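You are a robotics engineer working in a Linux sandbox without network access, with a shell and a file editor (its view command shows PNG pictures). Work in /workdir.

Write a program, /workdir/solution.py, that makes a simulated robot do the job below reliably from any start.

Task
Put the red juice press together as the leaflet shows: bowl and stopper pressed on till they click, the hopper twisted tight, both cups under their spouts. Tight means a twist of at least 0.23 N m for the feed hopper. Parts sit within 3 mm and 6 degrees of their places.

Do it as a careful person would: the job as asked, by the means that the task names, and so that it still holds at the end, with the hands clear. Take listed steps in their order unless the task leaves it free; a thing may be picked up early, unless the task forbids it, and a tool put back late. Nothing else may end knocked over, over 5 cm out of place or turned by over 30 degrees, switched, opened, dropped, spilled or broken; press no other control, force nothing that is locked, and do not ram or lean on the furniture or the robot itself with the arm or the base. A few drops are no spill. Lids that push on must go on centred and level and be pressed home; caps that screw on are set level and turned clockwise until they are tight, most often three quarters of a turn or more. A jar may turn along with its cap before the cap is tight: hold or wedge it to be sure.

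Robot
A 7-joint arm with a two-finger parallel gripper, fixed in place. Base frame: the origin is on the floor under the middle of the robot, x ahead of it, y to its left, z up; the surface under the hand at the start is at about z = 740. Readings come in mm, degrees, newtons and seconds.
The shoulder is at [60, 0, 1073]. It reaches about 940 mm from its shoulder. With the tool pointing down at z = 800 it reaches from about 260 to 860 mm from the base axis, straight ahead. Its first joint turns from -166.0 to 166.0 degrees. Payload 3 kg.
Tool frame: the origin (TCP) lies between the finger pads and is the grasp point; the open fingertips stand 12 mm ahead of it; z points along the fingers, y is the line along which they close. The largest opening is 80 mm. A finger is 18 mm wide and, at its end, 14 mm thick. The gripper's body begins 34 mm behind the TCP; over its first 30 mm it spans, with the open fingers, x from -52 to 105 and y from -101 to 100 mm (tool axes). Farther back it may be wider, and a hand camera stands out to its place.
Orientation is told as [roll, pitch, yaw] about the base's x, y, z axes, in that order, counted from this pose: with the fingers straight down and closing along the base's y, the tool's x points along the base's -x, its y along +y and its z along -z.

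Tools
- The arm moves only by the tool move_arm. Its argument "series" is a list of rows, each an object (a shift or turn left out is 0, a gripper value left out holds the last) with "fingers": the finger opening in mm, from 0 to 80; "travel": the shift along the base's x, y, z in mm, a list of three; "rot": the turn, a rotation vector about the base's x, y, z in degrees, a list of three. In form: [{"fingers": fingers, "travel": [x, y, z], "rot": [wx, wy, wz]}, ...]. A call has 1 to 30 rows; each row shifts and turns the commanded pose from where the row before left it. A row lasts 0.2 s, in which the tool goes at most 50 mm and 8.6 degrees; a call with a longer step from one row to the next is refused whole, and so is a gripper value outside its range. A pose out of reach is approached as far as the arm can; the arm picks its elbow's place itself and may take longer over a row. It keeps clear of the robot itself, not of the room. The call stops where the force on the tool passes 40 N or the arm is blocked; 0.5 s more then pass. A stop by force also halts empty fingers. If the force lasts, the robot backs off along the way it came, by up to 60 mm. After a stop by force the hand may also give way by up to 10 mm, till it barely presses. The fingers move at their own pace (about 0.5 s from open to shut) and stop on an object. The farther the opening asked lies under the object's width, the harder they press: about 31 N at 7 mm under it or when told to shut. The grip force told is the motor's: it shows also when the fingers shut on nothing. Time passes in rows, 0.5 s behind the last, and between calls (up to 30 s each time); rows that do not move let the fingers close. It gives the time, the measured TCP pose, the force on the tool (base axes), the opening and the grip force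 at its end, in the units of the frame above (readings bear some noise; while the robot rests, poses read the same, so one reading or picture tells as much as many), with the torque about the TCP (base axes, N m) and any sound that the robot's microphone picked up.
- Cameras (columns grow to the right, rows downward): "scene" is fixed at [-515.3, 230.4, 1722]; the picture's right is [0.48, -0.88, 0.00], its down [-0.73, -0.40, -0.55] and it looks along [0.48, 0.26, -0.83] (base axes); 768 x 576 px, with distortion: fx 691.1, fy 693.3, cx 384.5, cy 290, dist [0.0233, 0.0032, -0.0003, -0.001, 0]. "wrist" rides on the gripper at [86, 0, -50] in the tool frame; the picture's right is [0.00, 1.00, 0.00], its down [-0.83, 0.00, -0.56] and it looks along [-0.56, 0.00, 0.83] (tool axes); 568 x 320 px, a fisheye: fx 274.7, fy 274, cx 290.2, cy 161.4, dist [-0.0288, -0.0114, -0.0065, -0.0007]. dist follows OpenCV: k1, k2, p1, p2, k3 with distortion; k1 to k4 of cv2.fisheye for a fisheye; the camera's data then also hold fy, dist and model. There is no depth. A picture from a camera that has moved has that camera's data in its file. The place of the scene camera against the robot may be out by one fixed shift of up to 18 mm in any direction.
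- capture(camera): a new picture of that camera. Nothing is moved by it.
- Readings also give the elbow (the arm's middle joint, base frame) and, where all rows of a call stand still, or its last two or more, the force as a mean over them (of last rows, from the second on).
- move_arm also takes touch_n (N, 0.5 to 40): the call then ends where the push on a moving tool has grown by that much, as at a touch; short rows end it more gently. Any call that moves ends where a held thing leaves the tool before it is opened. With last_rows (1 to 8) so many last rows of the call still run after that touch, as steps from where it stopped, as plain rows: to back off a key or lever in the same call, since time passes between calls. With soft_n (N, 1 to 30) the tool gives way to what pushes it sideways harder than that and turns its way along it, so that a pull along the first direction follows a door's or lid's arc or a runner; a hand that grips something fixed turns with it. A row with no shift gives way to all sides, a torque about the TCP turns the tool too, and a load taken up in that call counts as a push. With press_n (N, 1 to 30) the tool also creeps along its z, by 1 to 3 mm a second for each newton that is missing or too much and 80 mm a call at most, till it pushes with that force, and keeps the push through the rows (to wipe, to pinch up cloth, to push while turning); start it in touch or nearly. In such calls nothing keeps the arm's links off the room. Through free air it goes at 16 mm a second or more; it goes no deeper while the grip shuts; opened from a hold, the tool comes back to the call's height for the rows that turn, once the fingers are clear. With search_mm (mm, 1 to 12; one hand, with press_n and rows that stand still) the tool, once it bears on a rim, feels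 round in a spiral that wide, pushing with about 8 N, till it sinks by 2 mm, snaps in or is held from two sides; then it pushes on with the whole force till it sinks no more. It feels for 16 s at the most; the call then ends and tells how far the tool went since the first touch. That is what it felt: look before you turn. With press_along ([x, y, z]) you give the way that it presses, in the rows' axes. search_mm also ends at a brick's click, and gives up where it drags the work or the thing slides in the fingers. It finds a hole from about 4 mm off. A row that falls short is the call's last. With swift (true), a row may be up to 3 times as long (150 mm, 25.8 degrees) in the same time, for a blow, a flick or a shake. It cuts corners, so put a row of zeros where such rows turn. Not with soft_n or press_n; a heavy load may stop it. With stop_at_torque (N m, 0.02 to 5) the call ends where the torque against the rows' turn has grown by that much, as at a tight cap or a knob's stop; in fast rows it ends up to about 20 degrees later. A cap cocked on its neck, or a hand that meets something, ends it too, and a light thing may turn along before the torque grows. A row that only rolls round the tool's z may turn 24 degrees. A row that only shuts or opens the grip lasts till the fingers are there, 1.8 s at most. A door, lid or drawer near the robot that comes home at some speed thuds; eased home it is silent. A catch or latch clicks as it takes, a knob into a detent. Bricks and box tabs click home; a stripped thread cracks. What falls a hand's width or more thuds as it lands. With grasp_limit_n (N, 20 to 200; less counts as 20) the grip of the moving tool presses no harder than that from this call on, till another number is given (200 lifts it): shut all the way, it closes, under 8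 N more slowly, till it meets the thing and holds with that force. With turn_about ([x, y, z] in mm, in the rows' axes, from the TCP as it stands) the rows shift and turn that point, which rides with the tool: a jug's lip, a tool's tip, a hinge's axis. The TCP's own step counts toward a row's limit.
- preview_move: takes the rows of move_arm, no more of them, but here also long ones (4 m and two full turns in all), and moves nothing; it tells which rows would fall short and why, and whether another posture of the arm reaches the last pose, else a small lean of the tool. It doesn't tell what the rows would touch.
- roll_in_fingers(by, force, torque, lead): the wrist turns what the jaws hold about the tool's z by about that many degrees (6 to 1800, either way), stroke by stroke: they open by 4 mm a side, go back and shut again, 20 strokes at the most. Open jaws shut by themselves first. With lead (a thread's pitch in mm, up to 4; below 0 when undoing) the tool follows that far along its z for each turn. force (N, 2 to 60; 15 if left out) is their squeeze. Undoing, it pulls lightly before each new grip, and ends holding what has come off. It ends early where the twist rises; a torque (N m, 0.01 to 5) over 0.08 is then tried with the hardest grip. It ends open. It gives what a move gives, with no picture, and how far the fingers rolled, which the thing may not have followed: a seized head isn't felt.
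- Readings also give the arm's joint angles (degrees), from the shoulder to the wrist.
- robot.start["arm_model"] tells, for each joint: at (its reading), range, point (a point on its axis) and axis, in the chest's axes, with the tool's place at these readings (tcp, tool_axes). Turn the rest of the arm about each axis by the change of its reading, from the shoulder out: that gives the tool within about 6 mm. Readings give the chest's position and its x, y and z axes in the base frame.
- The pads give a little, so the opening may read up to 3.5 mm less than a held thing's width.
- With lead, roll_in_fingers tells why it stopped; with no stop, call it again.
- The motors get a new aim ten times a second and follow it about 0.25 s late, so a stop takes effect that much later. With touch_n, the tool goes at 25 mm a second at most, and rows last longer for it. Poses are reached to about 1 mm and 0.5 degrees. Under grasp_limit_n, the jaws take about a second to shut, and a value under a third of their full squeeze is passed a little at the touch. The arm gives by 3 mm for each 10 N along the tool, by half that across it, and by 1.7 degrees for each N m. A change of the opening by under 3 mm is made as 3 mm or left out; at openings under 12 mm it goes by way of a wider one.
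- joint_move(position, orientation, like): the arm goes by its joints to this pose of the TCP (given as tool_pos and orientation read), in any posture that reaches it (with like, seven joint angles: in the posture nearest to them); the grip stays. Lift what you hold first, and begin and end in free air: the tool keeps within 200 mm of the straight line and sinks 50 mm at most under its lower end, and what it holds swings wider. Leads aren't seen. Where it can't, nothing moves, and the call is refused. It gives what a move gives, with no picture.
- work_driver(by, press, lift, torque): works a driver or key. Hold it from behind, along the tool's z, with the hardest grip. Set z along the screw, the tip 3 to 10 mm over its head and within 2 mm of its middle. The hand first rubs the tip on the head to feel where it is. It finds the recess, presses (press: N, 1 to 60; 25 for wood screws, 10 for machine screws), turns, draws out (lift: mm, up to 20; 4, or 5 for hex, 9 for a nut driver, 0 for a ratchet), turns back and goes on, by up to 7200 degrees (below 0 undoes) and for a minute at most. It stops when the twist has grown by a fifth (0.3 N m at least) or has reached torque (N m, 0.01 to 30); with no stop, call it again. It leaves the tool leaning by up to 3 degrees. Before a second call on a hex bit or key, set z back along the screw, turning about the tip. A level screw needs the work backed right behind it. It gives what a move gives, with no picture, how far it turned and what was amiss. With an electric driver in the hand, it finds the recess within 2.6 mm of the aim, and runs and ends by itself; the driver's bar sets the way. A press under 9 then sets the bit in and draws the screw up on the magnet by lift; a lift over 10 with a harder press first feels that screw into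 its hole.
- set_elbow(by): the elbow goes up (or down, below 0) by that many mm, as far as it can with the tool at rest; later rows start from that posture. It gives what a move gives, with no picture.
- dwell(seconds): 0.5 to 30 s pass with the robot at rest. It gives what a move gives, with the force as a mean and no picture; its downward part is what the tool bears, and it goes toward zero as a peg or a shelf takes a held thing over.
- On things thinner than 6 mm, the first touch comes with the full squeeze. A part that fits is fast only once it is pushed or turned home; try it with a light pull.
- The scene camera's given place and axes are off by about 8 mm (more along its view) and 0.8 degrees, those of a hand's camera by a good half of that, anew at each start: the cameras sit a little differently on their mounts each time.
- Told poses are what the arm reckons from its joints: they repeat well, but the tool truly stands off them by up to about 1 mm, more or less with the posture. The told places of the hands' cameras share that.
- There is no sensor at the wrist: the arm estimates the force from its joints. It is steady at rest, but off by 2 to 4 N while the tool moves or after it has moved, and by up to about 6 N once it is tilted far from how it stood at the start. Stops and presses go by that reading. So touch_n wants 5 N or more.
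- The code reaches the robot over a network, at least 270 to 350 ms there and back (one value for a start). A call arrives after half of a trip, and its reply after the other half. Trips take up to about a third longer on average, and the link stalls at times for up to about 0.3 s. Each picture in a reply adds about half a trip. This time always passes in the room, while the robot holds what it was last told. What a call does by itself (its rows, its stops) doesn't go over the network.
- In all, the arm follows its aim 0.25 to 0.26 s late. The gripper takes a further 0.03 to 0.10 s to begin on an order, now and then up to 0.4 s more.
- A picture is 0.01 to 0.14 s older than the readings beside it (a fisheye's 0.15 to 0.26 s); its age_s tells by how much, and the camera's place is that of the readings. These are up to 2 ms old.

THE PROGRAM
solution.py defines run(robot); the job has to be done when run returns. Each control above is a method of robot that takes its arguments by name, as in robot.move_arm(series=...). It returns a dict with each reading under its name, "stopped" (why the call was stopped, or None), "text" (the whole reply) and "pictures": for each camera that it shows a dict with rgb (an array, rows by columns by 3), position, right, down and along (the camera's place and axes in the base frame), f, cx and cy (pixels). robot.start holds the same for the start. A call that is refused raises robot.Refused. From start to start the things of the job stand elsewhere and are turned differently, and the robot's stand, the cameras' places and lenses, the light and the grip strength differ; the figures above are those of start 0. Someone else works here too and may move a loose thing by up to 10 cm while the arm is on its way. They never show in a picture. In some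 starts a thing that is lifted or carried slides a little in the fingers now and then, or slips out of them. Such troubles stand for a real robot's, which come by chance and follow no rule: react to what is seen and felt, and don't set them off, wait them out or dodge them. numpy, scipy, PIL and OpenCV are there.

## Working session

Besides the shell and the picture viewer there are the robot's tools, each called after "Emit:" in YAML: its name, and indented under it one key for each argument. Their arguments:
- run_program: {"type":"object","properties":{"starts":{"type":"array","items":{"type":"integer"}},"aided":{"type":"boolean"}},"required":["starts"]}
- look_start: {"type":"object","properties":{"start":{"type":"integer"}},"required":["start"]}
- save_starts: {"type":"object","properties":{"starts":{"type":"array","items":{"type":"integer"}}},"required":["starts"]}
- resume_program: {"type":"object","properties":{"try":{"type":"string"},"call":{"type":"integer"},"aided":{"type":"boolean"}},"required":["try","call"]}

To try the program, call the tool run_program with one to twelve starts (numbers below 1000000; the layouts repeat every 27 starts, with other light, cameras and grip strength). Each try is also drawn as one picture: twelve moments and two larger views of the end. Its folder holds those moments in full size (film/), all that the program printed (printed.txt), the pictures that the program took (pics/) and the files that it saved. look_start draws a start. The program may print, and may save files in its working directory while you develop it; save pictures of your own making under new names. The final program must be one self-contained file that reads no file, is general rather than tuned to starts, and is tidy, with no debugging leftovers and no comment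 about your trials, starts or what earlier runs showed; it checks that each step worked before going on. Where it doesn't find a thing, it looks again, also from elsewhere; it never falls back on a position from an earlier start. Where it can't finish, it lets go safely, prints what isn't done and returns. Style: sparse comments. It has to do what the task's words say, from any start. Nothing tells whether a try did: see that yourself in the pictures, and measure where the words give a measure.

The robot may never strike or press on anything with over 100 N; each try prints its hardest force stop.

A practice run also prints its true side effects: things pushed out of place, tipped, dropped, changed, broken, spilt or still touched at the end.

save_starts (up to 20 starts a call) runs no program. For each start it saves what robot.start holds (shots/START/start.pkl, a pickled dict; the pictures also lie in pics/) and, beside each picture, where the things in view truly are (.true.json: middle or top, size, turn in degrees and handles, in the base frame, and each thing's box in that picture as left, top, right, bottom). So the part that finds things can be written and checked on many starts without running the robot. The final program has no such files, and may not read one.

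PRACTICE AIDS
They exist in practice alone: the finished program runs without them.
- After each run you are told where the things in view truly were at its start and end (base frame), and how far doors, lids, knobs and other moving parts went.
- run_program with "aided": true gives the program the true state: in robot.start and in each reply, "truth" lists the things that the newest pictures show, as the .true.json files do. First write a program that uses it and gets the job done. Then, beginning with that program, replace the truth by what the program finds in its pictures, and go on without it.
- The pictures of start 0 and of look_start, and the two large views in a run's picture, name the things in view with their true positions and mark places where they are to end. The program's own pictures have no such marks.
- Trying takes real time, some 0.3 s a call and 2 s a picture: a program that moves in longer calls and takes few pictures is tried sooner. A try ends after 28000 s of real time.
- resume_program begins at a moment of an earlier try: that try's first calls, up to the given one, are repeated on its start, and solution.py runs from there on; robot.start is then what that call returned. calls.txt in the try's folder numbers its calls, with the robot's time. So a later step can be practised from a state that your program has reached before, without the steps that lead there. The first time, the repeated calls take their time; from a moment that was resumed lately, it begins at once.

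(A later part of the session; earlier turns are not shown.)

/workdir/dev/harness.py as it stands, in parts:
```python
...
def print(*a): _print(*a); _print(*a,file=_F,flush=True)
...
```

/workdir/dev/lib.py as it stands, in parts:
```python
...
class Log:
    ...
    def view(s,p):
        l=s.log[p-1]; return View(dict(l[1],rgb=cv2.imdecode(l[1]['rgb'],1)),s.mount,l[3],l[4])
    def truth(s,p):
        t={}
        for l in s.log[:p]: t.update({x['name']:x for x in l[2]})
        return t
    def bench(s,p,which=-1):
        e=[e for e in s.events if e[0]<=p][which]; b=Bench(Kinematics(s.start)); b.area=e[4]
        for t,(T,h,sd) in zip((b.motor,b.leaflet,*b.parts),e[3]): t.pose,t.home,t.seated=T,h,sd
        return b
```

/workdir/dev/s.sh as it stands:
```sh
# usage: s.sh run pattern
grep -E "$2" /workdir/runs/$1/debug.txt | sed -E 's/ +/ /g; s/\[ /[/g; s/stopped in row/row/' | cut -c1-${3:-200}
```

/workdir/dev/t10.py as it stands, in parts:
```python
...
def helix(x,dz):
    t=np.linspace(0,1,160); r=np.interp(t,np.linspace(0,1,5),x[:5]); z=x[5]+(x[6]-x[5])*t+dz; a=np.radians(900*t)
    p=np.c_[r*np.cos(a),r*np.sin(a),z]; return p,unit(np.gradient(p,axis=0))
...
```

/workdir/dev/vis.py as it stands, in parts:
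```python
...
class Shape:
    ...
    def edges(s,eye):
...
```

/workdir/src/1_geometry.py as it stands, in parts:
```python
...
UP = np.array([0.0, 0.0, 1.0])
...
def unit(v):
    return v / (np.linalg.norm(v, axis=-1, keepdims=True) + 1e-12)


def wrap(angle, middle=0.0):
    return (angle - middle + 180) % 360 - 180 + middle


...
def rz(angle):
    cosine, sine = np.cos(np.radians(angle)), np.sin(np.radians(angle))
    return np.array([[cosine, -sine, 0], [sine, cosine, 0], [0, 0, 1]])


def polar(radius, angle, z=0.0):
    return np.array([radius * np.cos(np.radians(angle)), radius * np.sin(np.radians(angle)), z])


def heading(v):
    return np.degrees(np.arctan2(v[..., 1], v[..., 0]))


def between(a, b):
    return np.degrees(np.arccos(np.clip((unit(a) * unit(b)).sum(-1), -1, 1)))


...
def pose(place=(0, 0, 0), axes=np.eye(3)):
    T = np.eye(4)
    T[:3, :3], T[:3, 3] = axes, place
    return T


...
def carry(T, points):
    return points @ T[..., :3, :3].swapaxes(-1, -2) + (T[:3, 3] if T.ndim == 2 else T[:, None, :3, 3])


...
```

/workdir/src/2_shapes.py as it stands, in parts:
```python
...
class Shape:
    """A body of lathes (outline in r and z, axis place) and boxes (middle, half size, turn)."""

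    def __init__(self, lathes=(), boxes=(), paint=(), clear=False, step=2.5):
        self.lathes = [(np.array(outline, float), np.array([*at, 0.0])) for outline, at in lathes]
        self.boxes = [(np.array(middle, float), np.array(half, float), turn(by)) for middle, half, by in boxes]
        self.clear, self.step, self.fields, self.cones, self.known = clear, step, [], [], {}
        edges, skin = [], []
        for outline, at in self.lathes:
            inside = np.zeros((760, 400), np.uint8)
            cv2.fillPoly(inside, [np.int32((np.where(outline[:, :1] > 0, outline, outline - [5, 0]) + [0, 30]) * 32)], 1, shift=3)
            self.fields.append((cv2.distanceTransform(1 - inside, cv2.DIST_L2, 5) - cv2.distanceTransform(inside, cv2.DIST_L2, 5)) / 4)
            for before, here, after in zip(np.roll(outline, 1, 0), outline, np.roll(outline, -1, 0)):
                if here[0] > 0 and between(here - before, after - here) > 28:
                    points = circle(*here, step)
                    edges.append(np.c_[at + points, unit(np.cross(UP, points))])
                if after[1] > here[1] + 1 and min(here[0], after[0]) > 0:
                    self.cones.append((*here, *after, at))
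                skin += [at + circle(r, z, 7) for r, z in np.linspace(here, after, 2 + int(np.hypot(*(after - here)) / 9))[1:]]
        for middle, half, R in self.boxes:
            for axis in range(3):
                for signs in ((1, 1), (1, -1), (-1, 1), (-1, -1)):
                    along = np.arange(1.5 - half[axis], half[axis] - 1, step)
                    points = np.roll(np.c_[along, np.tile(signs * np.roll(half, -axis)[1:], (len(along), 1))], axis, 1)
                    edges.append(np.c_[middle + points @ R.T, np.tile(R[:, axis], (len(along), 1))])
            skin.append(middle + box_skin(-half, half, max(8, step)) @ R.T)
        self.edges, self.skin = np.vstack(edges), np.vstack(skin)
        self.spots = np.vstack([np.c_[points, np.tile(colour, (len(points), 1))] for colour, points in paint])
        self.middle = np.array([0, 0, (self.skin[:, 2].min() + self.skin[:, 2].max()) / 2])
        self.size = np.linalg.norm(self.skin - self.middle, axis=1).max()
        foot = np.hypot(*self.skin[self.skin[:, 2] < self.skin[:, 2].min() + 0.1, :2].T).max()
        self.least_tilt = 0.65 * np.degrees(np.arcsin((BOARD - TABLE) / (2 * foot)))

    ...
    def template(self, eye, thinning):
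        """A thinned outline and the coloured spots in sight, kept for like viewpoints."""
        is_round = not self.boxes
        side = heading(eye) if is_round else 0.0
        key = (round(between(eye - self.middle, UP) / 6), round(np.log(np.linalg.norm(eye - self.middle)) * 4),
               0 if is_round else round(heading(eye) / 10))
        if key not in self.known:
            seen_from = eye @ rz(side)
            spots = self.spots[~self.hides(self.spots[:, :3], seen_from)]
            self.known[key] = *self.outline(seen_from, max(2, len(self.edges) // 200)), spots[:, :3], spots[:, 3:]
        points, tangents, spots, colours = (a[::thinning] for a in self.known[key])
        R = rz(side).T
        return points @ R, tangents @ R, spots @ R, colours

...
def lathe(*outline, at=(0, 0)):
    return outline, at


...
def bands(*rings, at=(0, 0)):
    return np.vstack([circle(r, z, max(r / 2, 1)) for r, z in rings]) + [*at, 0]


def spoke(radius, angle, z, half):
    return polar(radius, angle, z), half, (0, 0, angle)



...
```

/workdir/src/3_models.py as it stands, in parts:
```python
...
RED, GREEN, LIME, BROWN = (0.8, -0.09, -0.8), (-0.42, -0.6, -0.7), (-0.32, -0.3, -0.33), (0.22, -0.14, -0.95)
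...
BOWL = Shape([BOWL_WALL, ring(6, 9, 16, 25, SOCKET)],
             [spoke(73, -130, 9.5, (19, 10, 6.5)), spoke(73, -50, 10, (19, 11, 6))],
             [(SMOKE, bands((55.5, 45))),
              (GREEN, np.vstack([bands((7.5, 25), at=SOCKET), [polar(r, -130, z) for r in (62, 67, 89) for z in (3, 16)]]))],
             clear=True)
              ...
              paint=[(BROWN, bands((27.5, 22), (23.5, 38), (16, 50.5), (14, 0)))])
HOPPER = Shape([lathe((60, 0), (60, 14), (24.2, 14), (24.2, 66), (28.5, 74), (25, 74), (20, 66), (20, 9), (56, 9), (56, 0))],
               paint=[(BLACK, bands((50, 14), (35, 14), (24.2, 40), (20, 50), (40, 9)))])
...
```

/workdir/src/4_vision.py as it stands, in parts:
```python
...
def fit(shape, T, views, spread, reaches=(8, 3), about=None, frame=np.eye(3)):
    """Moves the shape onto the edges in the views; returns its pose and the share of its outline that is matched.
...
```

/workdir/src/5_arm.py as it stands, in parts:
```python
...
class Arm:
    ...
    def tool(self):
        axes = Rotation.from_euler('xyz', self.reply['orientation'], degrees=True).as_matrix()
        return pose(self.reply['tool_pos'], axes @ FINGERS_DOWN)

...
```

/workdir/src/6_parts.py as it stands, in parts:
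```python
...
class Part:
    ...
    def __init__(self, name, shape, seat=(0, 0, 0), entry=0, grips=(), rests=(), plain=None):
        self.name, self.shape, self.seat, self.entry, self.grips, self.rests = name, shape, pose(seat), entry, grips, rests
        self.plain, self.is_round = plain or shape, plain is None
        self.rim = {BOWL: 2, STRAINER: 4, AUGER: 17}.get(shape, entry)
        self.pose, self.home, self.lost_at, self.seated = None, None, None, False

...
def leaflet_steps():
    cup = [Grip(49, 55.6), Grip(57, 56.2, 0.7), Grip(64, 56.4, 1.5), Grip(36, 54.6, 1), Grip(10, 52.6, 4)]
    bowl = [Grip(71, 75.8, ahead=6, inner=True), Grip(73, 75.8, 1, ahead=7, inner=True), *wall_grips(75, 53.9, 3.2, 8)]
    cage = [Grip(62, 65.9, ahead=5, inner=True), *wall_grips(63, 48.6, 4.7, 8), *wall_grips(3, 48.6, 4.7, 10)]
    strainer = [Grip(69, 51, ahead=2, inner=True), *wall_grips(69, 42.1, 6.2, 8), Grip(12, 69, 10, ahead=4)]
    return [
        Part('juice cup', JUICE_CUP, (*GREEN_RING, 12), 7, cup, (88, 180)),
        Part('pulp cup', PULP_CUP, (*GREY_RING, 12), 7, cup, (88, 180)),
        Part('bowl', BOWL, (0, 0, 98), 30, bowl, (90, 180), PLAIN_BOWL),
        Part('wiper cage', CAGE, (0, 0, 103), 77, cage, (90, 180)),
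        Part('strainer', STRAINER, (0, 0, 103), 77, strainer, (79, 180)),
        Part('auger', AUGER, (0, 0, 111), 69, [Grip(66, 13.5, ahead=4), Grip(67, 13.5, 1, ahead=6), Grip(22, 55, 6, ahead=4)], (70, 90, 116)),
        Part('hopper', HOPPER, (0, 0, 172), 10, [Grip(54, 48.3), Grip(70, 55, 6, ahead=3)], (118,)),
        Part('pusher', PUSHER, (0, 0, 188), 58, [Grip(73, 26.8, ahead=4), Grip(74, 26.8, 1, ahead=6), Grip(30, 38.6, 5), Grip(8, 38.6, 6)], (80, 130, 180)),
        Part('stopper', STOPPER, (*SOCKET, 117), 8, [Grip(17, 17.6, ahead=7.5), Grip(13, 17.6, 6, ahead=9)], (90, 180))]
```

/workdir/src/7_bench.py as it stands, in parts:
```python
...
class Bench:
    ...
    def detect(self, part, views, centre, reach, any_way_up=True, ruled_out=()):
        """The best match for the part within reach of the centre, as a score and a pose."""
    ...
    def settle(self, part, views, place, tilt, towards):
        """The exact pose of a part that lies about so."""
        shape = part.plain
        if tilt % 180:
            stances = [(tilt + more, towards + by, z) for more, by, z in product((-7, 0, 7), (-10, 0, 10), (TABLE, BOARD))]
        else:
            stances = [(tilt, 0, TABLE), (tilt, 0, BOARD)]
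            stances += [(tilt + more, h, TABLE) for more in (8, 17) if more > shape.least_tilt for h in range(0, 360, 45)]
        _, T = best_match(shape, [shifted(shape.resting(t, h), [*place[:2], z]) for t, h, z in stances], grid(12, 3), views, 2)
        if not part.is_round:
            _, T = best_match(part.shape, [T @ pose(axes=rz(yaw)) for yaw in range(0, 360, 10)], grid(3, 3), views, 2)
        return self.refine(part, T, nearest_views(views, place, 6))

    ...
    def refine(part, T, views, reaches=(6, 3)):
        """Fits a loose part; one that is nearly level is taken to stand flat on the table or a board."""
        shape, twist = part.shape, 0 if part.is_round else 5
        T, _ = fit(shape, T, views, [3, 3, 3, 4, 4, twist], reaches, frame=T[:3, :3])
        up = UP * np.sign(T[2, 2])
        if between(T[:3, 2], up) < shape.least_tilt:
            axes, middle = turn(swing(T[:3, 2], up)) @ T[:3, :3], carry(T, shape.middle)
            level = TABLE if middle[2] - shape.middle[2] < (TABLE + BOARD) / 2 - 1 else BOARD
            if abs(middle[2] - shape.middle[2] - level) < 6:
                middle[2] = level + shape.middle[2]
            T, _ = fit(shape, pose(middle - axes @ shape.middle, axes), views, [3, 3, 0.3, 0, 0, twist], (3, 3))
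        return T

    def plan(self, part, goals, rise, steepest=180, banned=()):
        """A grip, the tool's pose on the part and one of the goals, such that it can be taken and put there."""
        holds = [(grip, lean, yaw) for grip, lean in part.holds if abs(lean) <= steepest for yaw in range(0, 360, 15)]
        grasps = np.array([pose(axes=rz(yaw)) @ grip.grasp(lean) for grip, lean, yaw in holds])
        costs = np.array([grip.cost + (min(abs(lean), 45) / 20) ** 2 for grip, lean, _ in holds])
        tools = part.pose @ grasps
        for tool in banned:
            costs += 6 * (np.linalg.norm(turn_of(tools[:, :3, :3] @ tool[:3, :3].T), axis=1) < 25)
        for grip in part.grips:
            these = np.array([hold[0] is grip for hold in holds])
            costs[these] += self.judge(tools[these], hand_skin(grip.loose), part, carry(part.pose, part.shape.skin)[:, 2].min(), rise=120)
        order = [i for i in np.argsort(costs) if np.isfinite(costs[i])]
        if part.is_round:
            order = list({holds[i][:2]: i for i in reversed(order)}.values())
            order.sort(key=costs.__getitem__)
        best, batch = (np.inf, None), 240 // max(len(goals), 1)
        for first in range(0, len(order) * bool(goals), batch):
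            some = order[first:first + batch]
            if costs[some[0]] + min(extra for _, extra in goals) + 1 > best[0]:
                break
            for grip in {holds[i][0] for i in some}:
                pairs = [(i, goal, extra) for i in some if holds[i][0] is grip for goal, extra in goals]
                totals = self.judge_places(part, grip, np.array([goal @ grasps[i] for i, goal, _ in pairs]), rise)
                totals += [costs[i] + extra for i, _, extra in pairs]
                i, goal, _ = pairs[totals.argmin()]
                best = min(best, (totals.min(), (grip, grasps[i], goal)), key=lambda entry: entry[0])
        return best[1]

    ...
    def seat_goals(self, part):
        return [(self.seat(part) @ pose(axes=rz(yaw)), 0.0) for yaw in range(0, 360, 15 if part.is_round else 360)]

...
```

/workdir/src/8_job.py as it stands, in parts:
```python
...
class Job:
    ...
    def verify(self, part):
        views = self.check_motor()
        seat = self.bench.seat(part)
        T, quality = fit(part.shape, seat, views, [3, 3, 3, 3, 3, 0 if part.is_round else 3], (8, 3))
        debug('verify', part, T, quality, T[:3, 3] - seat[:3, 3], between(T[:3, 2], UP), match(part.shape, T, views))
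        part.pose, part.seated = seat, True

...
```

View /workdir/dev/a.png

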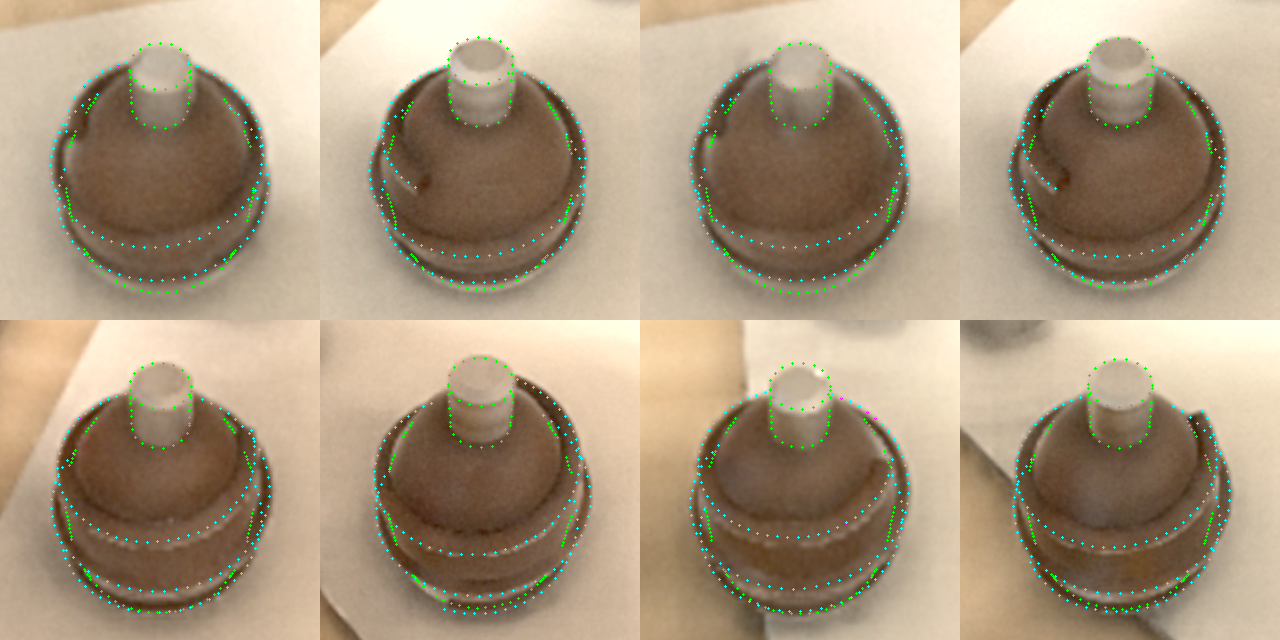

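```bash
cd /workdir; python - <<'E'
p='src/2_shapes.py'; s=open(p).read()
s=s.replace('''"""A body of lathes (outline in r and z, axis place) and boxes (middle, half size, turn)."""''','''"""A body of lathes (outline in r and z, axis place) and boxes (middle, half size, turn), with a rib's crest."""''')
s=s.replace("paint=(), clear=False, step=2.5):","paint=(), rib=None, clear=False, step=2.5):")
s=s.replace("        self.edges, self.skin = np.vstack(edges)","""        if rib is not None:
            edges.append(np.c_[rib, unit(np.gradient(rib, axis=0))])
            skin.append(rib[::3])
        self.is_round = not self.boxes and rib is None
        self.edges, self.skin = np.vstack(edges)""")
s=s.replace("        is_round = not self.boxes\n","").replace("if is_round else","if self.is_round else")
s=s.replace('''def spoke(''','''def helix(radii, low, high, turns):
    share = np.linspace(0, 1, 170)
    return polar(np.interp(share, np.linspace(0, 1, len(radii)), radii), 360 * turns * share, low + (high - low) * share).T


def spoke(''').replace("angle)\n\n\n\n","angle)\n\n\n")
open(p,'w').write(s)
p='src/3_models.py'; s=open(p).read()
a=s.index("AUGER = "); b=s.index("HOPPER = ")
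s=s[:a]+'''AUGER_PAINT = [(BROWN, bands((27.5, 22), (23.5, 38), (16, 50.5), (14, 0)))]
PLAIN_AUGER = Shape([lathe((0, 0), (23, 0), (28.5, 10), (29, 28), (21.5, 47), (12, 55), (6.6, 56), (6.6, 71), (0, 72))], paint=AUGER_PAINT)
AUGER = Shape([lathe((0, 0), (23.5, 0), (25, 8), (25, 28), (21.7, 38), (17, 48), (11.5, 54), (6.6, 56), (6.6, 70.5), (0, 72))],
              paint=AUGER_PAINT, rib=helix((28.6, 28.7, 30, 26.8, 23), 7.2, 48.2, 2.5))
'''+s[b:]
open(p,'w').write(s)
p='src/6_parts.py'; s=open(p).read()
s=s.replace("self.plain, self.is_round = plain or shape, plain is None","self.plain, self.is_keyed = plain or shape, shape is BOWL")
s=s.replace("(70, 90, 116)),","(70, 90, 116), PLAIN_AUGER),")
open(p,'w').write(s)
p='src/7_bench.py'; s=open(p).read()
s=s.replace("if not part.is_round:\n            _, T","if not part.shape.is_round:\n            _, T").replace("0 if part.is_round else 5","0 if part.shape.is_round else 5")
s=s.replace("if part.is_round:\n            order","if not part.is_keyed:\n            order").replace("15 if part.is_round else 360","360 if part.is_keyed else 15")
open(p,'w').write(s)
p='src/8_job.py'; s=open(p).read()
s=s.replace("0 if part.is_round else 3","0 if part.shape.is_round else 3")
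open(p,'w').write(s)
E
grep -n is_round src/*.py | cut -c1-120
cat > dev/t11.py <<'E'
exec(open('/workdir/dev/lib.py').read())
for run in ('018_start26','019_start26','019_start28','019_start33','019_start36'):
    L=Log(run)
    for i,(p,a,ih,*_) in enumerate(L.events):
        if a[0]=='grasp' and a[1]=='auger':
            t=L.truth(p)['auger']; b=L.bench(p); part=b.parts[5]; views=[L.view(q) for q in range(p-3,p)]
            sc,T=b.detect(part,views,part.middle,135); T=b.refine(part,T,views+[L.view(p)],(3,))
            print(run,'score %.2f'%sc,'err',carry(T,AUGER.middle)-t['centre'],'yaw %.0f'%wrap(heading(T[:3,0])-t['yaw']), 'q %.2f'%fit(AUGER,T,[L.view(p)],[3,3,.5,0,0,0],(8,3))[1])
            yaw=heading(T[:3,0])-heading(a[2][:3,0]); nominal=None
        if a[0]=='inspect' and a[1]=='auger':
            if nominal is None: nominal=ih@pose(axes=rz(yaw))
            v=L.view(p); tool=v.tool; t=L.truth(p)['auger']
            T,q=fit(AUGER,tool@nominal,[v],[0.4,0.15,0.15,0.1,0.2,0.3],(3,3),tool[:3,3],tool[:3,:3])
            S,q2=fit(AUGER,tool@nominal,[v],[4,.5,4,1,6,2],(24,10,4,3),tool[:3,3],tool[:3,:3])
            print('   ',*[f"{q:.2f} {carry(X,AUGER.middle)-t['centre']} {between(X[:3,2],UP):.1f}/{t['tilt']}" for X,q in((T,q),(S,q2))])
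E
python dev/t11.py
```

```text
src/2_shapes.py:34:        self.is_round = not self.boxes and rib is None
src/2_shapes.py:77:        side = heading(eye) if self.is_round else 0.0
src/2_shapes.py:79:               0 if self.is_round else round(heading(eye) / 10))
src/7_bench.py:119:        if not part.shape.is_round:
src/7_bench.py:126:        shape, twist = part.shape, 0 if part.shape.is_round else 5
src/8_job.py:382:        T, quality = fit(part.shape, seat, views, [3, 3, 3, 3, 3, 0 if part.shape.is_round else 3], (8,
018_start26 score 0.23 err [ 0.14 -0.08 -0.65] yaw 12 q 0.58
    0.45 [ 0.82 -0.26 -0.53] 0.3/1 0.52 [ 0.91 -0.34 -0.28] 1.1/1
    0.48 [ 0.48 -0.86 -1.14] 4.4/4 0.54 [ 0.51 -0.85 -1.05] 2.7/4
019_start26 score 0.21 err [ 0.25 -0.25 -0.07] yaw 7 q 0.60
    0.47 [ 0.86 -0.38 -0.98] 0.2/1 0.54 [ 0.55 -0.7  -0.23] 1.2/1
    0.49 [ 0.72 -0.8  -0.86] 4.6/4 0.53 [ 0.65 -1.12 -0.34] 3.1/4
019_start28 score 0.14 err [  8.23  10.68 -12.97] yaw -14 q 0.23
    0.33 [-1.65  0.06 -0.84] 0.1/0 0.53 [-1.2   0.49 -0.06] 2.5/0
    0.40 [ 0.3  -0.28 -0.81] 2.8/2 0.54 [-0.53  0.03 -0.41] 5.8/2
019_start33 score 0.21 err [ 0.01 -0.24 -0.29] yaw 6 q 0.58
    0.56 [ 0.39 -0.06 -1.01] 0.2/0 0.60 [ 0.06 -0.03 -0.39] 1.2/0
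    0.52 [ 0.66 -1.15 -0.85] 1.8/2 0.59 [ 0.46 -0.9  -0.27] 1.3/2
019_start36 score 0.25 err [-0.67 -0.53 -0.67] yaw -3 q 0.57
    0.45 [ 0.09 -0.51 -0.01] 0.1/0 0.59 [-0.12 -0.43 -0.37] 2.2/0
    0.45 [-0.92 -0.64 -0.08] 2.9/3 0.57 [-0.66 -0.55 -0.45] 5.5/3
    0.42 [-0.1  -0.57 -1.04] 3.5/3 0.58 [-0.22 -0.44 -1.49] 5.8/3
    0.45 [-0.23 -0.62 -0.78] 3.4/3 0.57 [-0.07 -0.61 -1.12] 5.8/3
    0.50 [-0.15 -0.42 -0.51] 3.0/3 0.60 [-0.29 -0.41 -0.8 ] 4.4/3
019_start36 score 0.29 err [-0.5  -1.02 -0.69] yaw -12 q 0.58
    0.45 [ 0.12 -0.45 -0.4 ] 0.1/0 0.51 [ 0.67 -0.28 -0.23] 4.0/0
    0.46 [ 0.27 -0.4  -0.98] 5.1/5 0.49 [ 0.76 -0.72 -0.51] 5.4/5
```

```bash
cd /workdir; for s in 26 33; do grep -B7 "inserted hopper" runs/019_start$s/debug.txt | sed -E 's/ +/ /g' | cut -c1-250; done; grep -n -i "hopper" runs/011_start26/printed.txt | cut -c1-260 | head -14;  grep -n -i "pop\|snap" runs/01[1-4]*/printed.txt | cut -c1-200 | head
```

```text
 [299 p73 503s c39] grasp hopper <[742.1 319.7 748.2] [-0. -0. 0.] err[ 0.1 -0.3 0.2] tilt 0/0>
 [303 p73 510s c39] gripped 48.80 [-0.3 -0.5 -0.1]
 [305 p74 512s c39] inspect hopper <[742.4 319.4 773.5] [ 0.2 -0.2 0.1] err[ 0.2 -0.7 0.5] tilt 0/0> 0.61 <[-0.7 -0. -0.2] [ 0. 0.1 -0. ]> <[742.3 319.4 773.6] [ 0.1 -0.1 0.1] err[ 0.2 -0.7 0.6] tilt 0/0> 0.65 <[-0.8 0.1 -0.3] [ 0.1 0.2 -0. ]>
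 [310 p75 525s c39] inspect hopper <[365.3 482.5 947.3] [ -0.3 -0.1 -142.4] err[ 0.4 -0.4 0.3] tilt 0/0> 0.64 <[-0.1 0. -0.1] [ 0. 0. -0.]> <[365.3 482.5 947.4] [ -0.4 -0.1 -142.4] err[ 0.5 -0.4 0.4] tilt 0/0> 0.64 <[-0. 0. -0.2] [ 0.1 -0.1 -0. ]>
 [310 p75 525s c39] motor <[366.6 483.2 740. ] [ 0. -0. 37.3] err[1. 0.7 0. ] tilt 0/0 yaw 0.3> 0.55 [0.62 0.38 0.05]
 HEARD pop 312
 [312 p75 530s c39] lowered 2.88 [-2.1 2. 0.2] True
 [312 p75 530s c39] inserted hopper <[366.3 483.7 914.8] [ 0.1 0.3 -142.4] err[0.3 0.5 0.8] tilt 0/0> 2.88
 [295 p73 477s c38] grasp hopper <[807.1 298.6 745.8] [-0.4 5.6 0. ] err[-0.3 -0.1 -0.4] tilt 6/5>
 [299 p73 484s c38] gripped 48.80 [1.7 0. 0.2]
 [301 p74 486s c38] inspect hopper <[807. 298.8 770.1] [-0.3 5.4 -0.2] err[-0.5 0. -0.1] tilt 5/5> 0.69 <[ 0.5 0. -0.1] [ 0. 0.1 -0. ]> <[806.8 298.8 770.3] [-0.3 5.5 -0.1] err[-0.6 0. 0.1] tilt 6/5> 0.71 <[ 0.6 0.1 -0.3] [ 0. 0.2 -0. ]>
 [306 p75 495s c39] inspect hopper <[412. 510.9 946.7] [ -0.1 0.2 135.1] err[ 0. -1. -0.3] tilt 0/0> 0.73 <[ 0.1 0. -0. ] [ 0. 0. -0.]> <[412.1 510.9 946.7] [ -0.1 0.1 135.1] err[ 0. -1. -0.3] tilt 0/0> 0.73 <[ 0.1 0.1 -0.1] [ 0.1 0. -0.1]>
 [306 p75 495s c39] motor <[412.7 511.5 739.9] [ -0. 0. -45.] err[ 0.6 -0.6 -0.1] tilt 0/0 yaw 0.0> 0.56 [ 0.42 -0.42 0.06]
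 HEARD pop 308
 [308 p75 500s c39] lowered 2.74 [ 1.7 -0.7 -2.2] True
 [308 p75 500s c39] inserted hopper <[411.6 512.3 914.6] [ 0.2 -0.1 135.3] err[-0.3 0.2 -0.4] tilt 0/0> 2.74
99:      {'name': 'feed hopper', 'centre': [742.0, 321.0, 977.0], 'size': [121.0, 121.0, 74.0], 'yaw': 80.0, 'tilt': 0, 'foot_top_z': [940.0, 1014.0]}
101:      {'name': 'feed hopper', 'centre': [366.0, 483.0, 976.0], 'size': [121.0, 121.0, 74.0], 'yaw': -157.0, 'tilt': 0, 'foot_top_z': [939.0, 1014.0]}
103:      {'name': 'feed hopper', 'centre': [365.0, 483.0, 952.0], 'size': [121.0, 121.0, 74.0], 'yaw': -157.0, 'tilt': 0, 'foot_top_z': [915.0, 989.0]}
106:      {'name': 'feed hopper', 'centre': [365.0, 483.0, 951.0], 'size': [121.0, 121.0, 74.0], 'yaw': 179.0, 'tilt': 0, 'foot_top_z': [914.0, 988.0]}
109:      {'name': 'feed hopper', 'centre': [365.0, 483.0, 950.0], 'size': [121.0, 121.0, 74.0], 'yaw': 155.0, 'tilt': 0, 'foot_top_z': [913.0, 987.0]}
112:      {'name': 'feed hopper', 'centre': [365.0, 483.0, 949.0], 'size': [121.0, 121.0, 74.0], 'yaw': 131.0, 'tilt': 0, 'foot_top_z': [912.0, 986.0]}
115:      {'name': 'feed hopper', 'centre': [365.0, 483.0, 949.0], 'size': [121.0, 121.0, 74.0], 'yaw': 115.0, 'tilt': 0, 'foot_top_z': [912.0, 986.0]}
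118:      {'name': 'feed hopper', 'centre': [365.0, 483.0, 949.0], 'size': [121.0, 121.0, 74.0], 'yaw': 115.0, 'tilt': 0, 'foot_top_z': [912.0, 986.0]}
158:      {'name': 'feed hopper', 'centre': [365.0, 483.0, 949.0], 'size': [121.0, 121.0, 74.0], 'yaw': 115.0, 'tilt': 0, 'foot_top_z': [912.0, 986.0]}
runs/011_start26/printed.txt:40:40 rows {'travel': [0, 0, 0]} x5 {'press_n': 25} -> [366.1, 482.0, 915.5] [-0.1, -0.4, 74.8] F [-6.1, -9.5, 25.4] [0.06, 0.29, 0.01] 75.8 0.1 |  {'heard': 'snap'}
runs/013_start26/printed.txt:12:12 rows {'travel': [0, 0, -2]} x4 {} -> [362.6, 401.6, 883.5] [-0.2, -22.2, 87.5] F [-3.0, -2.0, 19.4] [0.03, 0.22, -0.2] 17.7 35.7 |  {'heard': 'snap'}
runs/013_start26/printed.txt:27:27 rows {'travel': [0, 0, 2]} x4 {} -> [362.9, 402.1, 884.9] [0.0, -21.8, 87.3] F [2.0, 0.7, -1.9] [0.19, 0.19, -0.16] 17.7 35.9 |  {'heard': 'pop'}
```

```bash
cd /workdir; sed -n '100,120p' runs/011_start26/printed.txt | grep -v "^ " | cut -c1-220; sed -n '140,160p' runs/011_start26/printed.txt | cut -c1-200 | grep -v "^  *{'name': '[jp][u][il][cp]e* cup"; cat runs/013_start26/printed.txt | grep -v "^ " | cut -c1-170 | sed -n '8,16p;24,40p'; ls runs | head -20
```

```text
100 jm [ 365.8  482.6 1000. ] [ 58.   8.   0. 119.   0.  53. -90.] [56.6, 8.6, 1.0, 118.5, -0.2, 53.1, -89.8] -> [366.2, 483.0, 999.8] [0.3, 0.0, 147.5] F [1.7, 0.2, -2.2] [0.12, 0.1, -0.01] 48.1 35.4 |  {}
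102 go [365.8 482.6 955. ] {'touch_n': 6} -> [365.8, 482.9, 975.4] [0.2, 0.0, 147.5] F [1.2, 0.9, -2.3] [0.15, 0.12, 0.15] 48.1 35.9 | stopped in row 14: the force on the tool changed by as much  {}
104 rows {'rot': [0, 0, -4]} x6 {'press_n': 8, 'stop_at_torque': 0.4} -> [366.0, 482.7, 974.5] [0.2, 0.0, 123.8] F [1.1, -3.4, 7.8] [-0.06, 0.33, 0.03] 48.1 35.3 |  {}
106 rows {'rot': [0, 0, -4]} x6 {'press_n': 8, 'stop_at_torque': 0.4} -> [365.9, 482.7, 973.7] [0.2, 0.0, 99.8] F [-2.2, -1.7, 6.0] [-0.14, -0.03, 0.12] 48.1 35.2 |  {}
108 rows {'rot': [0, 0, -4]} x6 {'press_n': 8, 'stop_at_torque': 0.4} -> [366.2, 482.7, 972.9] [0.2, 0.0, 75.9] F [-1.1, -2.9, 8.3] [0.0, 0.15, 0.15] 48.1 35.4 |  {}
110 rows {'rot': [0, 0, -4]} x6 {'press_n': 8, 'stop_at_torque': 0.4} -> [365.9, 482.8, 972.0] [0.0, -0.3, 56.2] F [-1.1, -2.4, -1.3] [0.15, 0.04, 0.01] 48.3 35.8 | stopped in row 6: the torque grew by the amount asked; 
112 grip 75 -> [365.9, 482.9, 972.1] [0.0, -0.3, 56.2] F [0.2, -1.0, -0.9] [0.08, 0.11, 0.1] 75.2 0.2 |  {}
113 go [ 365.9  482.8 1060. ] {} -> [366.5, 482.6, 1059.5] [0.0, -0.3, 56.2] F [0.7, -0.7, -4.5] [0.07, 0.05, 0.03] 75.2 0.0 |  {}
115 go [ 610.  386. 1060.] {} -> [610.7, 386.0, 1060.1] [0.1, 0.0, 35.1] F [1.6, -1.9, -2.8] [0.16, 0.29, 0.0] 50.2 0.0 |  {}
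116 go [610. 386. 900.] {} -> [610.2, 386.5, 899.5] [-0.1, 0.2, 35.1] F [0.6, 0.7, -3.0] [-0.01, 0.19, 0.08] 50.2 0.1 |  {}
      {'name': 'spout stopper', 'centre': [93.0, 796.0, 1071.0], 'size': [19.0, 19.0, 22.0], 'yaw': 105.0, 'tilt': 0, 'foot_top_z': [1060.0, 1082.0]}
137 go [ 358.9  352.2 1080. ] {} -> [358.8, 351.3, 1080.3] [0.0, -21.9, 87.3] F [-0.2, -0.1, -1.7] [0.13, 0.02, 0.03] 16.9 35.5 |  {}
138 go [358.9 352.2 900. ] {} -> [359.6, 352.4, 900.1] [-0.1, -21.9, 87.4] F [-1.5, 0.6, -2.9] [0.09, -0.05, -0.04] 16.9 36.1 |  {}
139 go [361.5 402.2 889.7] {} -> [362.5, 401.9, 890.2] [0.0, -21.9, 87.3] F [0.1, -0.2, -1.5] [0.26, 0.03, -0.11] 17.5 36.2 |  {}
      {'name': 'spout stopper', 'centre': [362.0, 404.0, 881.0], 'size': [19.0, 19.0, 22.0], 'yaw': 105.0, 'tilt': 0, 'foot_top_z': [870.0, 892.0]}
141 go [361.5 402.2 870.7] {'touch_n': 6} -> [362.1, 401.7, 882.1] [0.0, -21.9, 87.3] F [-1.7, -0.7, -1.1] [0.15, -0.12, -0.07] 17.7 35.6 | stopped in row 7: the force on the tool changed by as much a
      {'name': 'spout stopper', 'centre': [362.0, 404.0, 873.0], 'size': [19.0, 19.0, 22.0], 'yaw': 105.0, 'tilt': 0, 'foot_top_z': [862.0, 884.0]}
144 rows {'travel': [0, 0, 0]} x5 {'press_n': 10, 'press_along': [0, 0, -1]} -> [362.9, 401.2, 878.3] [0.0, -21.8, 87.4] F [-3.4, -7.2, 2.3] [0.26, -0.08, -0.01] 17.7 35.5 |  {}
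      {'name': 'spout stopper', 'centre': [362.0, 403.0, 870.0], 'size': [19.0, 19.0, 22.0], 'yaw': 105.0, 'tilt': 0, 'foot_top_z': [859.0, 881.0]}
146 rows {'travel': [0, 0, 0]} x5 {'press_n': 20, 'press_along': [0, 0, -1]} -> [362.9, 401.2, 877.8] [0.0, -22.1, 87.3] F [-5.1, -8.9, 19.5] [0.25, 0.03, -0.01] 17.9 36.0 |  {}
      {'name': 'spout stopper', 'centre': [362.0, 403.0, 869.0], 'size': [19.0, 19.0, 22.0], 'yaw': 105.0, 'tilt': 0, 'foot_top_z': [858.0, 880.0]}
148 rows {'travel': [0, 0, 0]} x5 {'press_n': 30, 'press_along': [0, 0, -1]} -> [362.9, 401.2, 877.6] [-0.1, -22.2, 87.4] F [-6.9, -9.9, 29.1] [0.26, 0.12, 0.0] 17.9 36.1 |  {}
      {'name': 'spout stopper', 'centre': [362.0, 403.0, 869.0], 'size': [19.0, 19.0, 22.0], 'yaw': 105.0, 'tilt': 0, 'foot_top_z': [858.0, 880.0]}
150 grip 30 -> [362.7, 401.0, 878.5] [-0.1, -22.2, 87.4] F [-0.9, -1.1, -2.9] [0.29, 0.0, -0.04] 29.6 0.1 |  {}
151 go [360.8 361.3 917.6] {} -> [359.8, 362.0, 905.0] [0.0, -21.8, 87.3] F [0.2, -1.4, -1.5] [0.37, 0.04, -0.06] 29.6 0.3 |  {}
      {'name': 'pusher', 'centre': [365.0, 483.0, 968.0], 'size': [59.0, 59.0, 80.0], 'yaw': 151.0, 'tilt': 0, 'foot_top_z': [928.0, 1008.0]}
      {'name': 'feed hopper', 'centre': [365.0, 483.0, 949.0], 'size': [121.0, 121.0, 74.0], 'yaw': 115.0, 'tilt': 0, 'foot_top_z': [912.0, 986.0]}
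      {'name': 'spout stopper', 'centre': [362.0, 403.0, 869.0], 'size': [19.0, 19.0, 22.0], 'yaw': 105.0, 'tilt': 0, 'foot_top_z': [858.0, 880.0]}
11 rows {'travel': [0, 0, -2]} x4 {} -> [363.2, 401.8, 884.6] [-0.2, -22.1, 87.3] F [-1.0, -0.9, 16.0] [-0.05, 0.18, -0.2] 17.5 36.3 |  {}
12 rows {'travel': [0, 0, -2]} x4 {} -> [362.6, 401.6, 883.5] [-0.2, -22.2, 87.5] F [-3.0, -2.0, 19.4] [0.03, 0.22, -0.2] 17.7 35.7 |  {'heard': 'snap'}
14 rows {'travel': [0, 0, -1.5]} x4 {} -> [362.6, 401.5, 883.4] [-0.3, -22.3, 87.5] F [-3.8, -2.4, 21.7] [0.04, 0.19, -0.2] 17.7 35.9 |  {}
15 rows {'travel': [0, 0, -1.5]} x4 {} -> [362.6, 401.5, 883.4] [-0.4, -22.4, 87.5] F [-5.0, -3.1, 25.9] [0.01, 0.18, -0.19] 17.7 35.9 |  {}
16 rows {'travel': [0, 0, -1.5]} x4 {} -> [362.6, 401.4, 883.3] [-0.4, -22.4, 87.5] F [-5.7, -3.7, 29.5] [-0.03, 0.2, -0.19] 17.7 35.9 |  {}
17 rows {'travel': [0, 0, -1.5]} x4 {} -> [362.6, 401.4, 883.2] [-0.5, -22.5, 87.5] F [-6.4, -4.1, 34.0] [-0.02, 0.17, -0.18] 17.7 36.4 |  {}
19 rows {'travel': [0, 0, 2]} x4 {} -> [362.8, 401.5, 881.3] [-0.2, -22.3, 87.4] F [-5.1, -3.4, 23.7] [0.07, 0.1, -0.08] 17.9 35.7 |  {}
20 rows {'travel': [0, 0, 2]} x4 {} -> [362.9, 401.6, 881.2] [-0.2, -22.2, 87.4] F [-4.5, -3.3, 19.6] [0.03, 0.07, -0.07] 17.7 36.0 |  {}
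21 rows {'travel': [0, 0, 2]} x4 {} -> [362.9, 401.6, 881.2] [-0.2, -22.1, 87.4] F [-3.3, -2.6, 15.0] [0.02, 0.07, -0.06] 17.7 36.5 |  {}
29 rows {'travel': [0, 0, 2]} x4 {} -> [362.5, 402.4, 886.5] [0.1, -21.6, 87.2] F [2.5, 4.3, -6.8] [0.02, 0.15, -0.19] 17.7 36.2 |  {}
30 rows {'travel': [0, 0, 2]} x4 {} -> [362.2, 402.4, 887.5] [0.1, -21.6, 87.3] F [2.9, 4.8, -15.1] [0.04, 0.16, -0.2] 17.7 36.0 |  {}
002_start1
004_start0
005_start0
006_start0
007_start0
008_start0
009_start0
010_start13
011_start26
012_start26
013_start26
014_start7
015_start27
015_start29
016_start28
016_start30
016_start31
016_start32
016_start33
016_start34
```

```bash
cd /workdir; cat > dev/exp.py <<'E'
import numpy as np
def mk(robot):
    def R(rows,tag='',**kw):
        r=robot.move_arm(series=rows,**kw)
        T={t['name']:t for t in r.get('truth',[])}
        s=' '.join(f"{n.split()[-1]}{T[n]['centre']}y{T[n]['yaw']:.0f}t{T[n]['tilt']}" for n in('juicing bowl','feed hopper') if n in T)
        print(tag,r['tool_pos'],r['orientation'],'F',r['ft_force'],'Tz',r['torque'][2],r['opening'],(r['stopped'] or '')[:22],r.get('heard') or '',s.replace('.0',''))
        return r
    return R
E
cat dev/exp.py > solution.py; cat >> solution.py <<'E'
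def run(robot):
    R=mk(robot)
    R([{'travel':[0,0,-3]}]*5,'down')
    for i in range(9):
        r=R([{'travel':[0,0,-0.5]}]*3,'d')
    for i in range(4):
        r=R([{'travel':[0,0,-1]}]*3,'p')
E
```

```text
(no output)
```

Emit:
resume_program:
  try: "runs/019_start26"
  call: 311
  aided: true

```text
start 26: the program ran to its end; ended at 548 s after 14 calls; force stops 0; side effects: jc hopper is still touched; picture: runs/020_start26/film.png
truly, at the start (base frame, mm): juicer motor middle [382.0, 461.0, 804.0], turned 37.0 degrees; juice cup middle [105.0, 568.0, 784.0], turned -151.0 degrees; pulp cup middle [434.0, 219.0, 784.0], turned 62.0 degrees; wiper cage middle [14.0, 709.0, 782.0], turned 6.0 degrees; strainer basket middle [635.0, 202.0, 785.0], turned -138.0 degrees; auger middle [524.0, 281.0, 784.0], turned 37.0 degrees; pusher middle [610.0, 386.0, 788.0], turned 128.0 degrees; juicing bowl middle [300.0, 709.0, 789.0], turned 34.0 degrees; feed hopper middle [742.0, 320.0, 785.0], turned 90.0 degrees; spout stopper middle [93.0, 795.0, 759.0], turned 105.0 degrees
truly, at the end (base frame, mm): juicer motor middle [382.0, 462.0, 804.0], turned 37.0 degrees; juice cup middle [361.0, 377.0, 788.0], turned -159.0 degrees; pulp cup middle [469.0, 459.0, 788.0], turned 55.0 degrees; pusher middle [610.0, 386.0, 788.0], turned 128.0 degrees; juicing bowl middle [373.0, 474.0, 879.0], turned 37.0 degrees; feed hopper middle [365.0, 483.0, 951.0], turned -52.0 degrees; spout stopper middle [93.0, 795.0, 759.0], turned 105.0 degrees; teal draining board middle [150.0, 674.0, 744.0], turned -46.0 degrees; white draining board middle [580.0, 264.0, 744.0], turned -45.0 degrees; juicer leaflet middle [493.0, 880.0, 873.0],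 turned -48.0 degrees
down [366.0, 483.7, 975.0] [-0.2, -5.0, -142.4] F [1.3, 0.5, -1.5] Tz 0.03 48.8   bowl[373, 474, 879]y37t0 hopper[365, 483, 958]y-52t0
d [366.2, 483.6, 973.8] [-0.2, -5.0, -142.4] F [0.4, 1.1, -1.7] Tz 0.07 48.8   bowl[373, 474, 879]y37t0 hopper[365, 483, 957]y-52t0
d [366.1, 483.8, 972.5] [-0.2, -5.0, -142.4] F [1.1, 0.9, -2.4] Tz 0.1 48.8   bowl[373, 474, 879]y37t0 hopper[365, 483, 956]y-52t0
d [366.1, 483.7, 971.3] [-0.2, -5.0, -142.4] F [1.0, 0.5, -2.6] Tz 0.12 48.8   bowl[373, 474, 879]y37t0 hopper[365, 483, 954]y-52t0
d [367.0, 483.4, 968.9] [-0.2, -5.0, -142.4] F [1.1, 1.1, -4.6] Tz 0.09 48.8  pop bowl[373, 474, 879]y37t0 hopper[366, 483, 952]y-52t0
d [366.9, 483.5, 968.8] [-0.2, -5.1, -142.4] F [0.2, 0.2, -2.4] Tz 0.1 48.8   bowl[373, 474, 879]y37t0 hopper[365, 483, 951]y-52t0
d [366.9, 483.5, 968.8] [-0.2, -5.0, -142.4] F [-0.5, -0.8, 2.5] Tz 0.13 48.8   bowl[373, 474, 879]y37t0 hopper[365, 483, 951]y-52t0
d [366.9, 483.5, 968.8] [-0.2, -5.0, -142.4] F [-0.9, -1.3, 4.5] Tz 0.12 48.8   bowl[373, 474, 879]y37t0 hopper[365, 483, 951]y-52t0
d [366.9, 483.5, 968.8] [-0.2, -5.0, -142.4] F [-1.7, -2.5, 8.6] Tz 0.11 48.8   bowl[373, 474, 879]y37t0 hopper[365, 483, 951]y-52t0
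d [366.9, 483.6, 968.8] [-0.2, -4.9, -142.4] F [-2.1, -3.1, 10.7] Tz 0.11 48.8   bowl[373, 474, 879]y37t0 hopper[365, 483, 951]y-52t0
p [366.9, 483.6, 968.8] [-0.2, -4.9, -142.4] F [-3.3, -5.0, 16.7] Tz 0.11 48.8   bowl[373, 474, 879]y37t0 hopper[365, 483, 951]y-52t0
p [366.9, 483.6, 968.7] [-0.2, -4.7, -142.4] F [-4.5, -6.7, 22.8] Tz 0.11 48.8   bowl[373, 474, 879]y37t0 hopper[365, 483, 951]y-52t0
p [367.0, 483.7, 968.7] [-0.2, -4.5, -142.4] F [-5.6, -8.5, 28.6] Tz 0.09 48.8   bowl[373, 474, 879]y37t0 hopper[365, 483, 951]y-52t0
p [367.2, 483.9, 967.7] [-0.2, -4.2, -142.5] F [-5.3, -6.8, 32.2] Tz -0.01 48.8   bowl[373, 474, 879]y37t0 hopper[365, 483, 951]y-52t0
```

```bash
cd /workdir; cat dev/exp.py > solution.py; cat >> solution.py <<'E'
def run(robot):
    R=mk(robot)
    R([{'travel':[0,0,-3]}]*5,'down')
    R([{'travel':[0,0,-1]}]*8,'down')
    for i in range(4):
        r=R([{'travel':[0,0,-1]}]*5,'p')
    R([{}]*4,'w')
    R([{'travel':[0,0,-1]}]*2,'p')
    R([{}]*4,'w')
    R([{'travel':[0,0,1]}]*13,'up')
    R([{'fingers':70}],'open')
    R([{}]*4,'w')
    R([{'fingers':0}],'shut')
    for f in (10,20,30):
        R([{}]*10,'press',press_n=f,press_along=[0,0,-1])
    for i in range(6):
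        r=R([{'rot':[0,0,-3]}]*8,'tw',press_n=20,press_along=[0,0,-1],stop_at_torque=0.4)
        if r['stopped']: break
E
```

```text
(no output)
```

Emit:
resume_program:
  try: "runs/019_start26"
  call: 311
  aided: true

```text
start 26: the program ran to its end; ended at 577 s after 22 calls; force stops 1, the hardest at 40 N; side effects: jc hopper is still touched; picture: runs/021_start26/film.png
truly, at the start (base frame, mm): juicer motor middle [382.0, 461.0, 804.0], turned 37.0 degrees; juice cup middle [105.0, 568.0, 784.0], turned -151.0 degrees; pulp cup middle [434.0, 219.0, 784.0], turned 62.0 degrees; wiper cage middle [14.0, 709.0, 782.0], turned 6.0 degrees; strainer basket middle [635.0, 202.0, 785.0], turned -138.0 degrees; auger middle [524.0, 281.0, 784.0], turned 37.0 degrees; pusher middle [610.0, 386.0, 788.0], turned 128.0 degrees; juicing bowl middle [300.0, 709.0, 789.0], turned 34.0 degrees; feed hopper middle [742.0, 320.0, 785.0], turned 90.0 degrees; spout stopper middle [93.0, 795.0, 759.0], turned 105.0 degrees
truly, at the end (base frame, mm): juicer motor middle [382.0, 462.0, 804.0], turned 37.0 degrees; juice cup middle [361.0, 377.0, 788.0], turned -159.0 degrees; pulp cup middle [469.0, 459.0, 788.0], turned 54.0 degrees; pusher middle [610.0, 386.0, 788.0], turned 128.0 degrees; juicing bowl middle [370.0, 473.0, 879.0], turned 18.0 degrees; feed hopper middle [366.0, 484.0, 948.0], turned -176.0 degrees; spout stopper middle [93.0, 795.0, 759.0], turned 105.0 degrees; teal draining board middle [150.0, 674.0, 744.0], turned -46.0 degrees; white draining board middle [580.0, 264.0, 744.0], turned -45.0 degrees; juicer leaflet middle [493.0, 880.0, 873.0], turned -48.0 degrees
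 bowl[373, 474, 879]y37t0 hopper[366, 483, 951]y-52t0
p [367.0, 483.6, 968.2] [-0.2, -4.5, -142.4] F [-1.3, -5.0, 28.6] Tz 0.01 48.8   bowl[373, 474, 879]y37t0 hopper[366, 483, 951]y-52t0
p [367.0, 484.3, 967.0] [0.0, -4.3, -142.5] F [1.4, -1.1, -1.2] Tz 0.06 48.8 stopped in row 4: the   bowl[373, 474, 879]y37t0 hopper[366, 483, 951]y-52t0
w [367.0, 484.3, 967.0] [0.0, -4.3, -142.5] F [1.4, -2.1, -0.6] Tz 0.03 48.8   bowl[373, 474, 879]y37t0 hopper[366, 484, 951]y-52t0
p [367.0, 484.3, 967.0] [0.0, -4.3, -142.5] F [1.8, -1.1, 2.9] Tz 0.03 48.8   bowl[373, 474, 879]y37t0 hopper[366, 483, 951]y-52t0
w [367.0, 484.3, 967.0] [0.0, -4.3, -142.5] F [1.8, -0.9, 2.7] Tz 0.03 48.8   bowl[373, 474, 879]y37t0 hopper[366, 483, 951]y-52t0
up [367.9, 484.7, 977.4] [0.0, -4.3, -142.5] F [0.6, -0.3, -2.1] Tz -0.22 48.8   bowl[372, 474, 881]y37t0 hopper[366, 484, 962]y-52t0
open [367.9, 484.8, 977.4] [0.0, -4.3, -142.5] F [0.6, -0.3, -1.1] Tz -0.23 69.7   bowl[372, 474, 881]y37t0 hopper[365, 483, 953]y-52t0
w [367.8, 484.7, 977.3] [0.0, -4.3, -142.5] F [0.7, -0.3, -1.0] Tz -0.23 69.7   bowl[372, 474, 881]y37t0 hopper[365, 483, 953]y-52t0
shut [367.9, 484.5, 977.2] [-0.1, -4.3, -142.5] F [-0.2, -1.0, -1.7] Tz -0.2 48.8   bowl[372, 474, 881]y37t0 hopper[365, 483, 954]y-52t0
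press [368.1, 485.4, 976.1] [0.0, -4.0, -142.5] F [0.9, -0.6, 9.0] Tz -0.05 48.8   bowl[373, 474, 880]y37t0 hopper[366, 484, 953]y-52t0
press [368.3, 485.0, 974.8] [0.0, -4.0, -142.5] F [-0.4, -4.3, 19.9] Tz 0.0 48.8  snap bowl[373, 474, 879]y37t0 hopper[366, 483, 952]y-52t0
press [368.5, 485.1, 974.5] [0.0, -3.6, -142.5] F [-2.7, -7.4, 29.6] Tz 0.0 48.8   bowl[373, 474, 879]y37t0 hopper[366, 483, 952]y-52t0
tw [368.6, 484.0, 974.0] [-0.1, -3.9, -166.2] F [-4.6, -8.9, 21.3] Tz 0.0 48.8  pop bowl[373, 474, 879]y37t0 hopper[366, 483, 951]y-76t0
tw [368.7, 483.6, 973.1] [-0.2, -4.1, 169.6] F [-0.6, -7.2, 17.2] Tz -0.04 48.8   bowl[373, 475, 879]y37t0 hopper[366, 484, 950]y-100t0
tw [368.6, 482.8, 972.4] [-0.2, -4.2, 145.8] F [-2.8, -12.8, 21.2] Tz 0.14 48.8   bowl[373, 475, 879]y37t0 hopper[366, 484, 950]y-124t0
tw [367.5, 481.9, 971.6] [-0.1, -4.2, 122.0] F [-3.6, -13.3, 20.6] Tz 0.39 48.8   bowl[373, 475, 879]y37t0 hopper[366, 484, 949]y-147t0
tw [366.2, 484.7, 968.3] [0.0, -4.7, 98.8] F [-5.5, -10.8, 18.3] Tz 0.57 47.9   bowl[372, 474, 879]y34t0 hopper[366, 484, 948]y-160t0
tw [367.3, 485.8, 962.9] [0.0, -5.0, 74.4] F [-4.5, -1.4, 18.7] Tz 0.37 48.8   bowl[370, 473, 879]y18t0 hopper[366, 484, 948]y-176t0
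```

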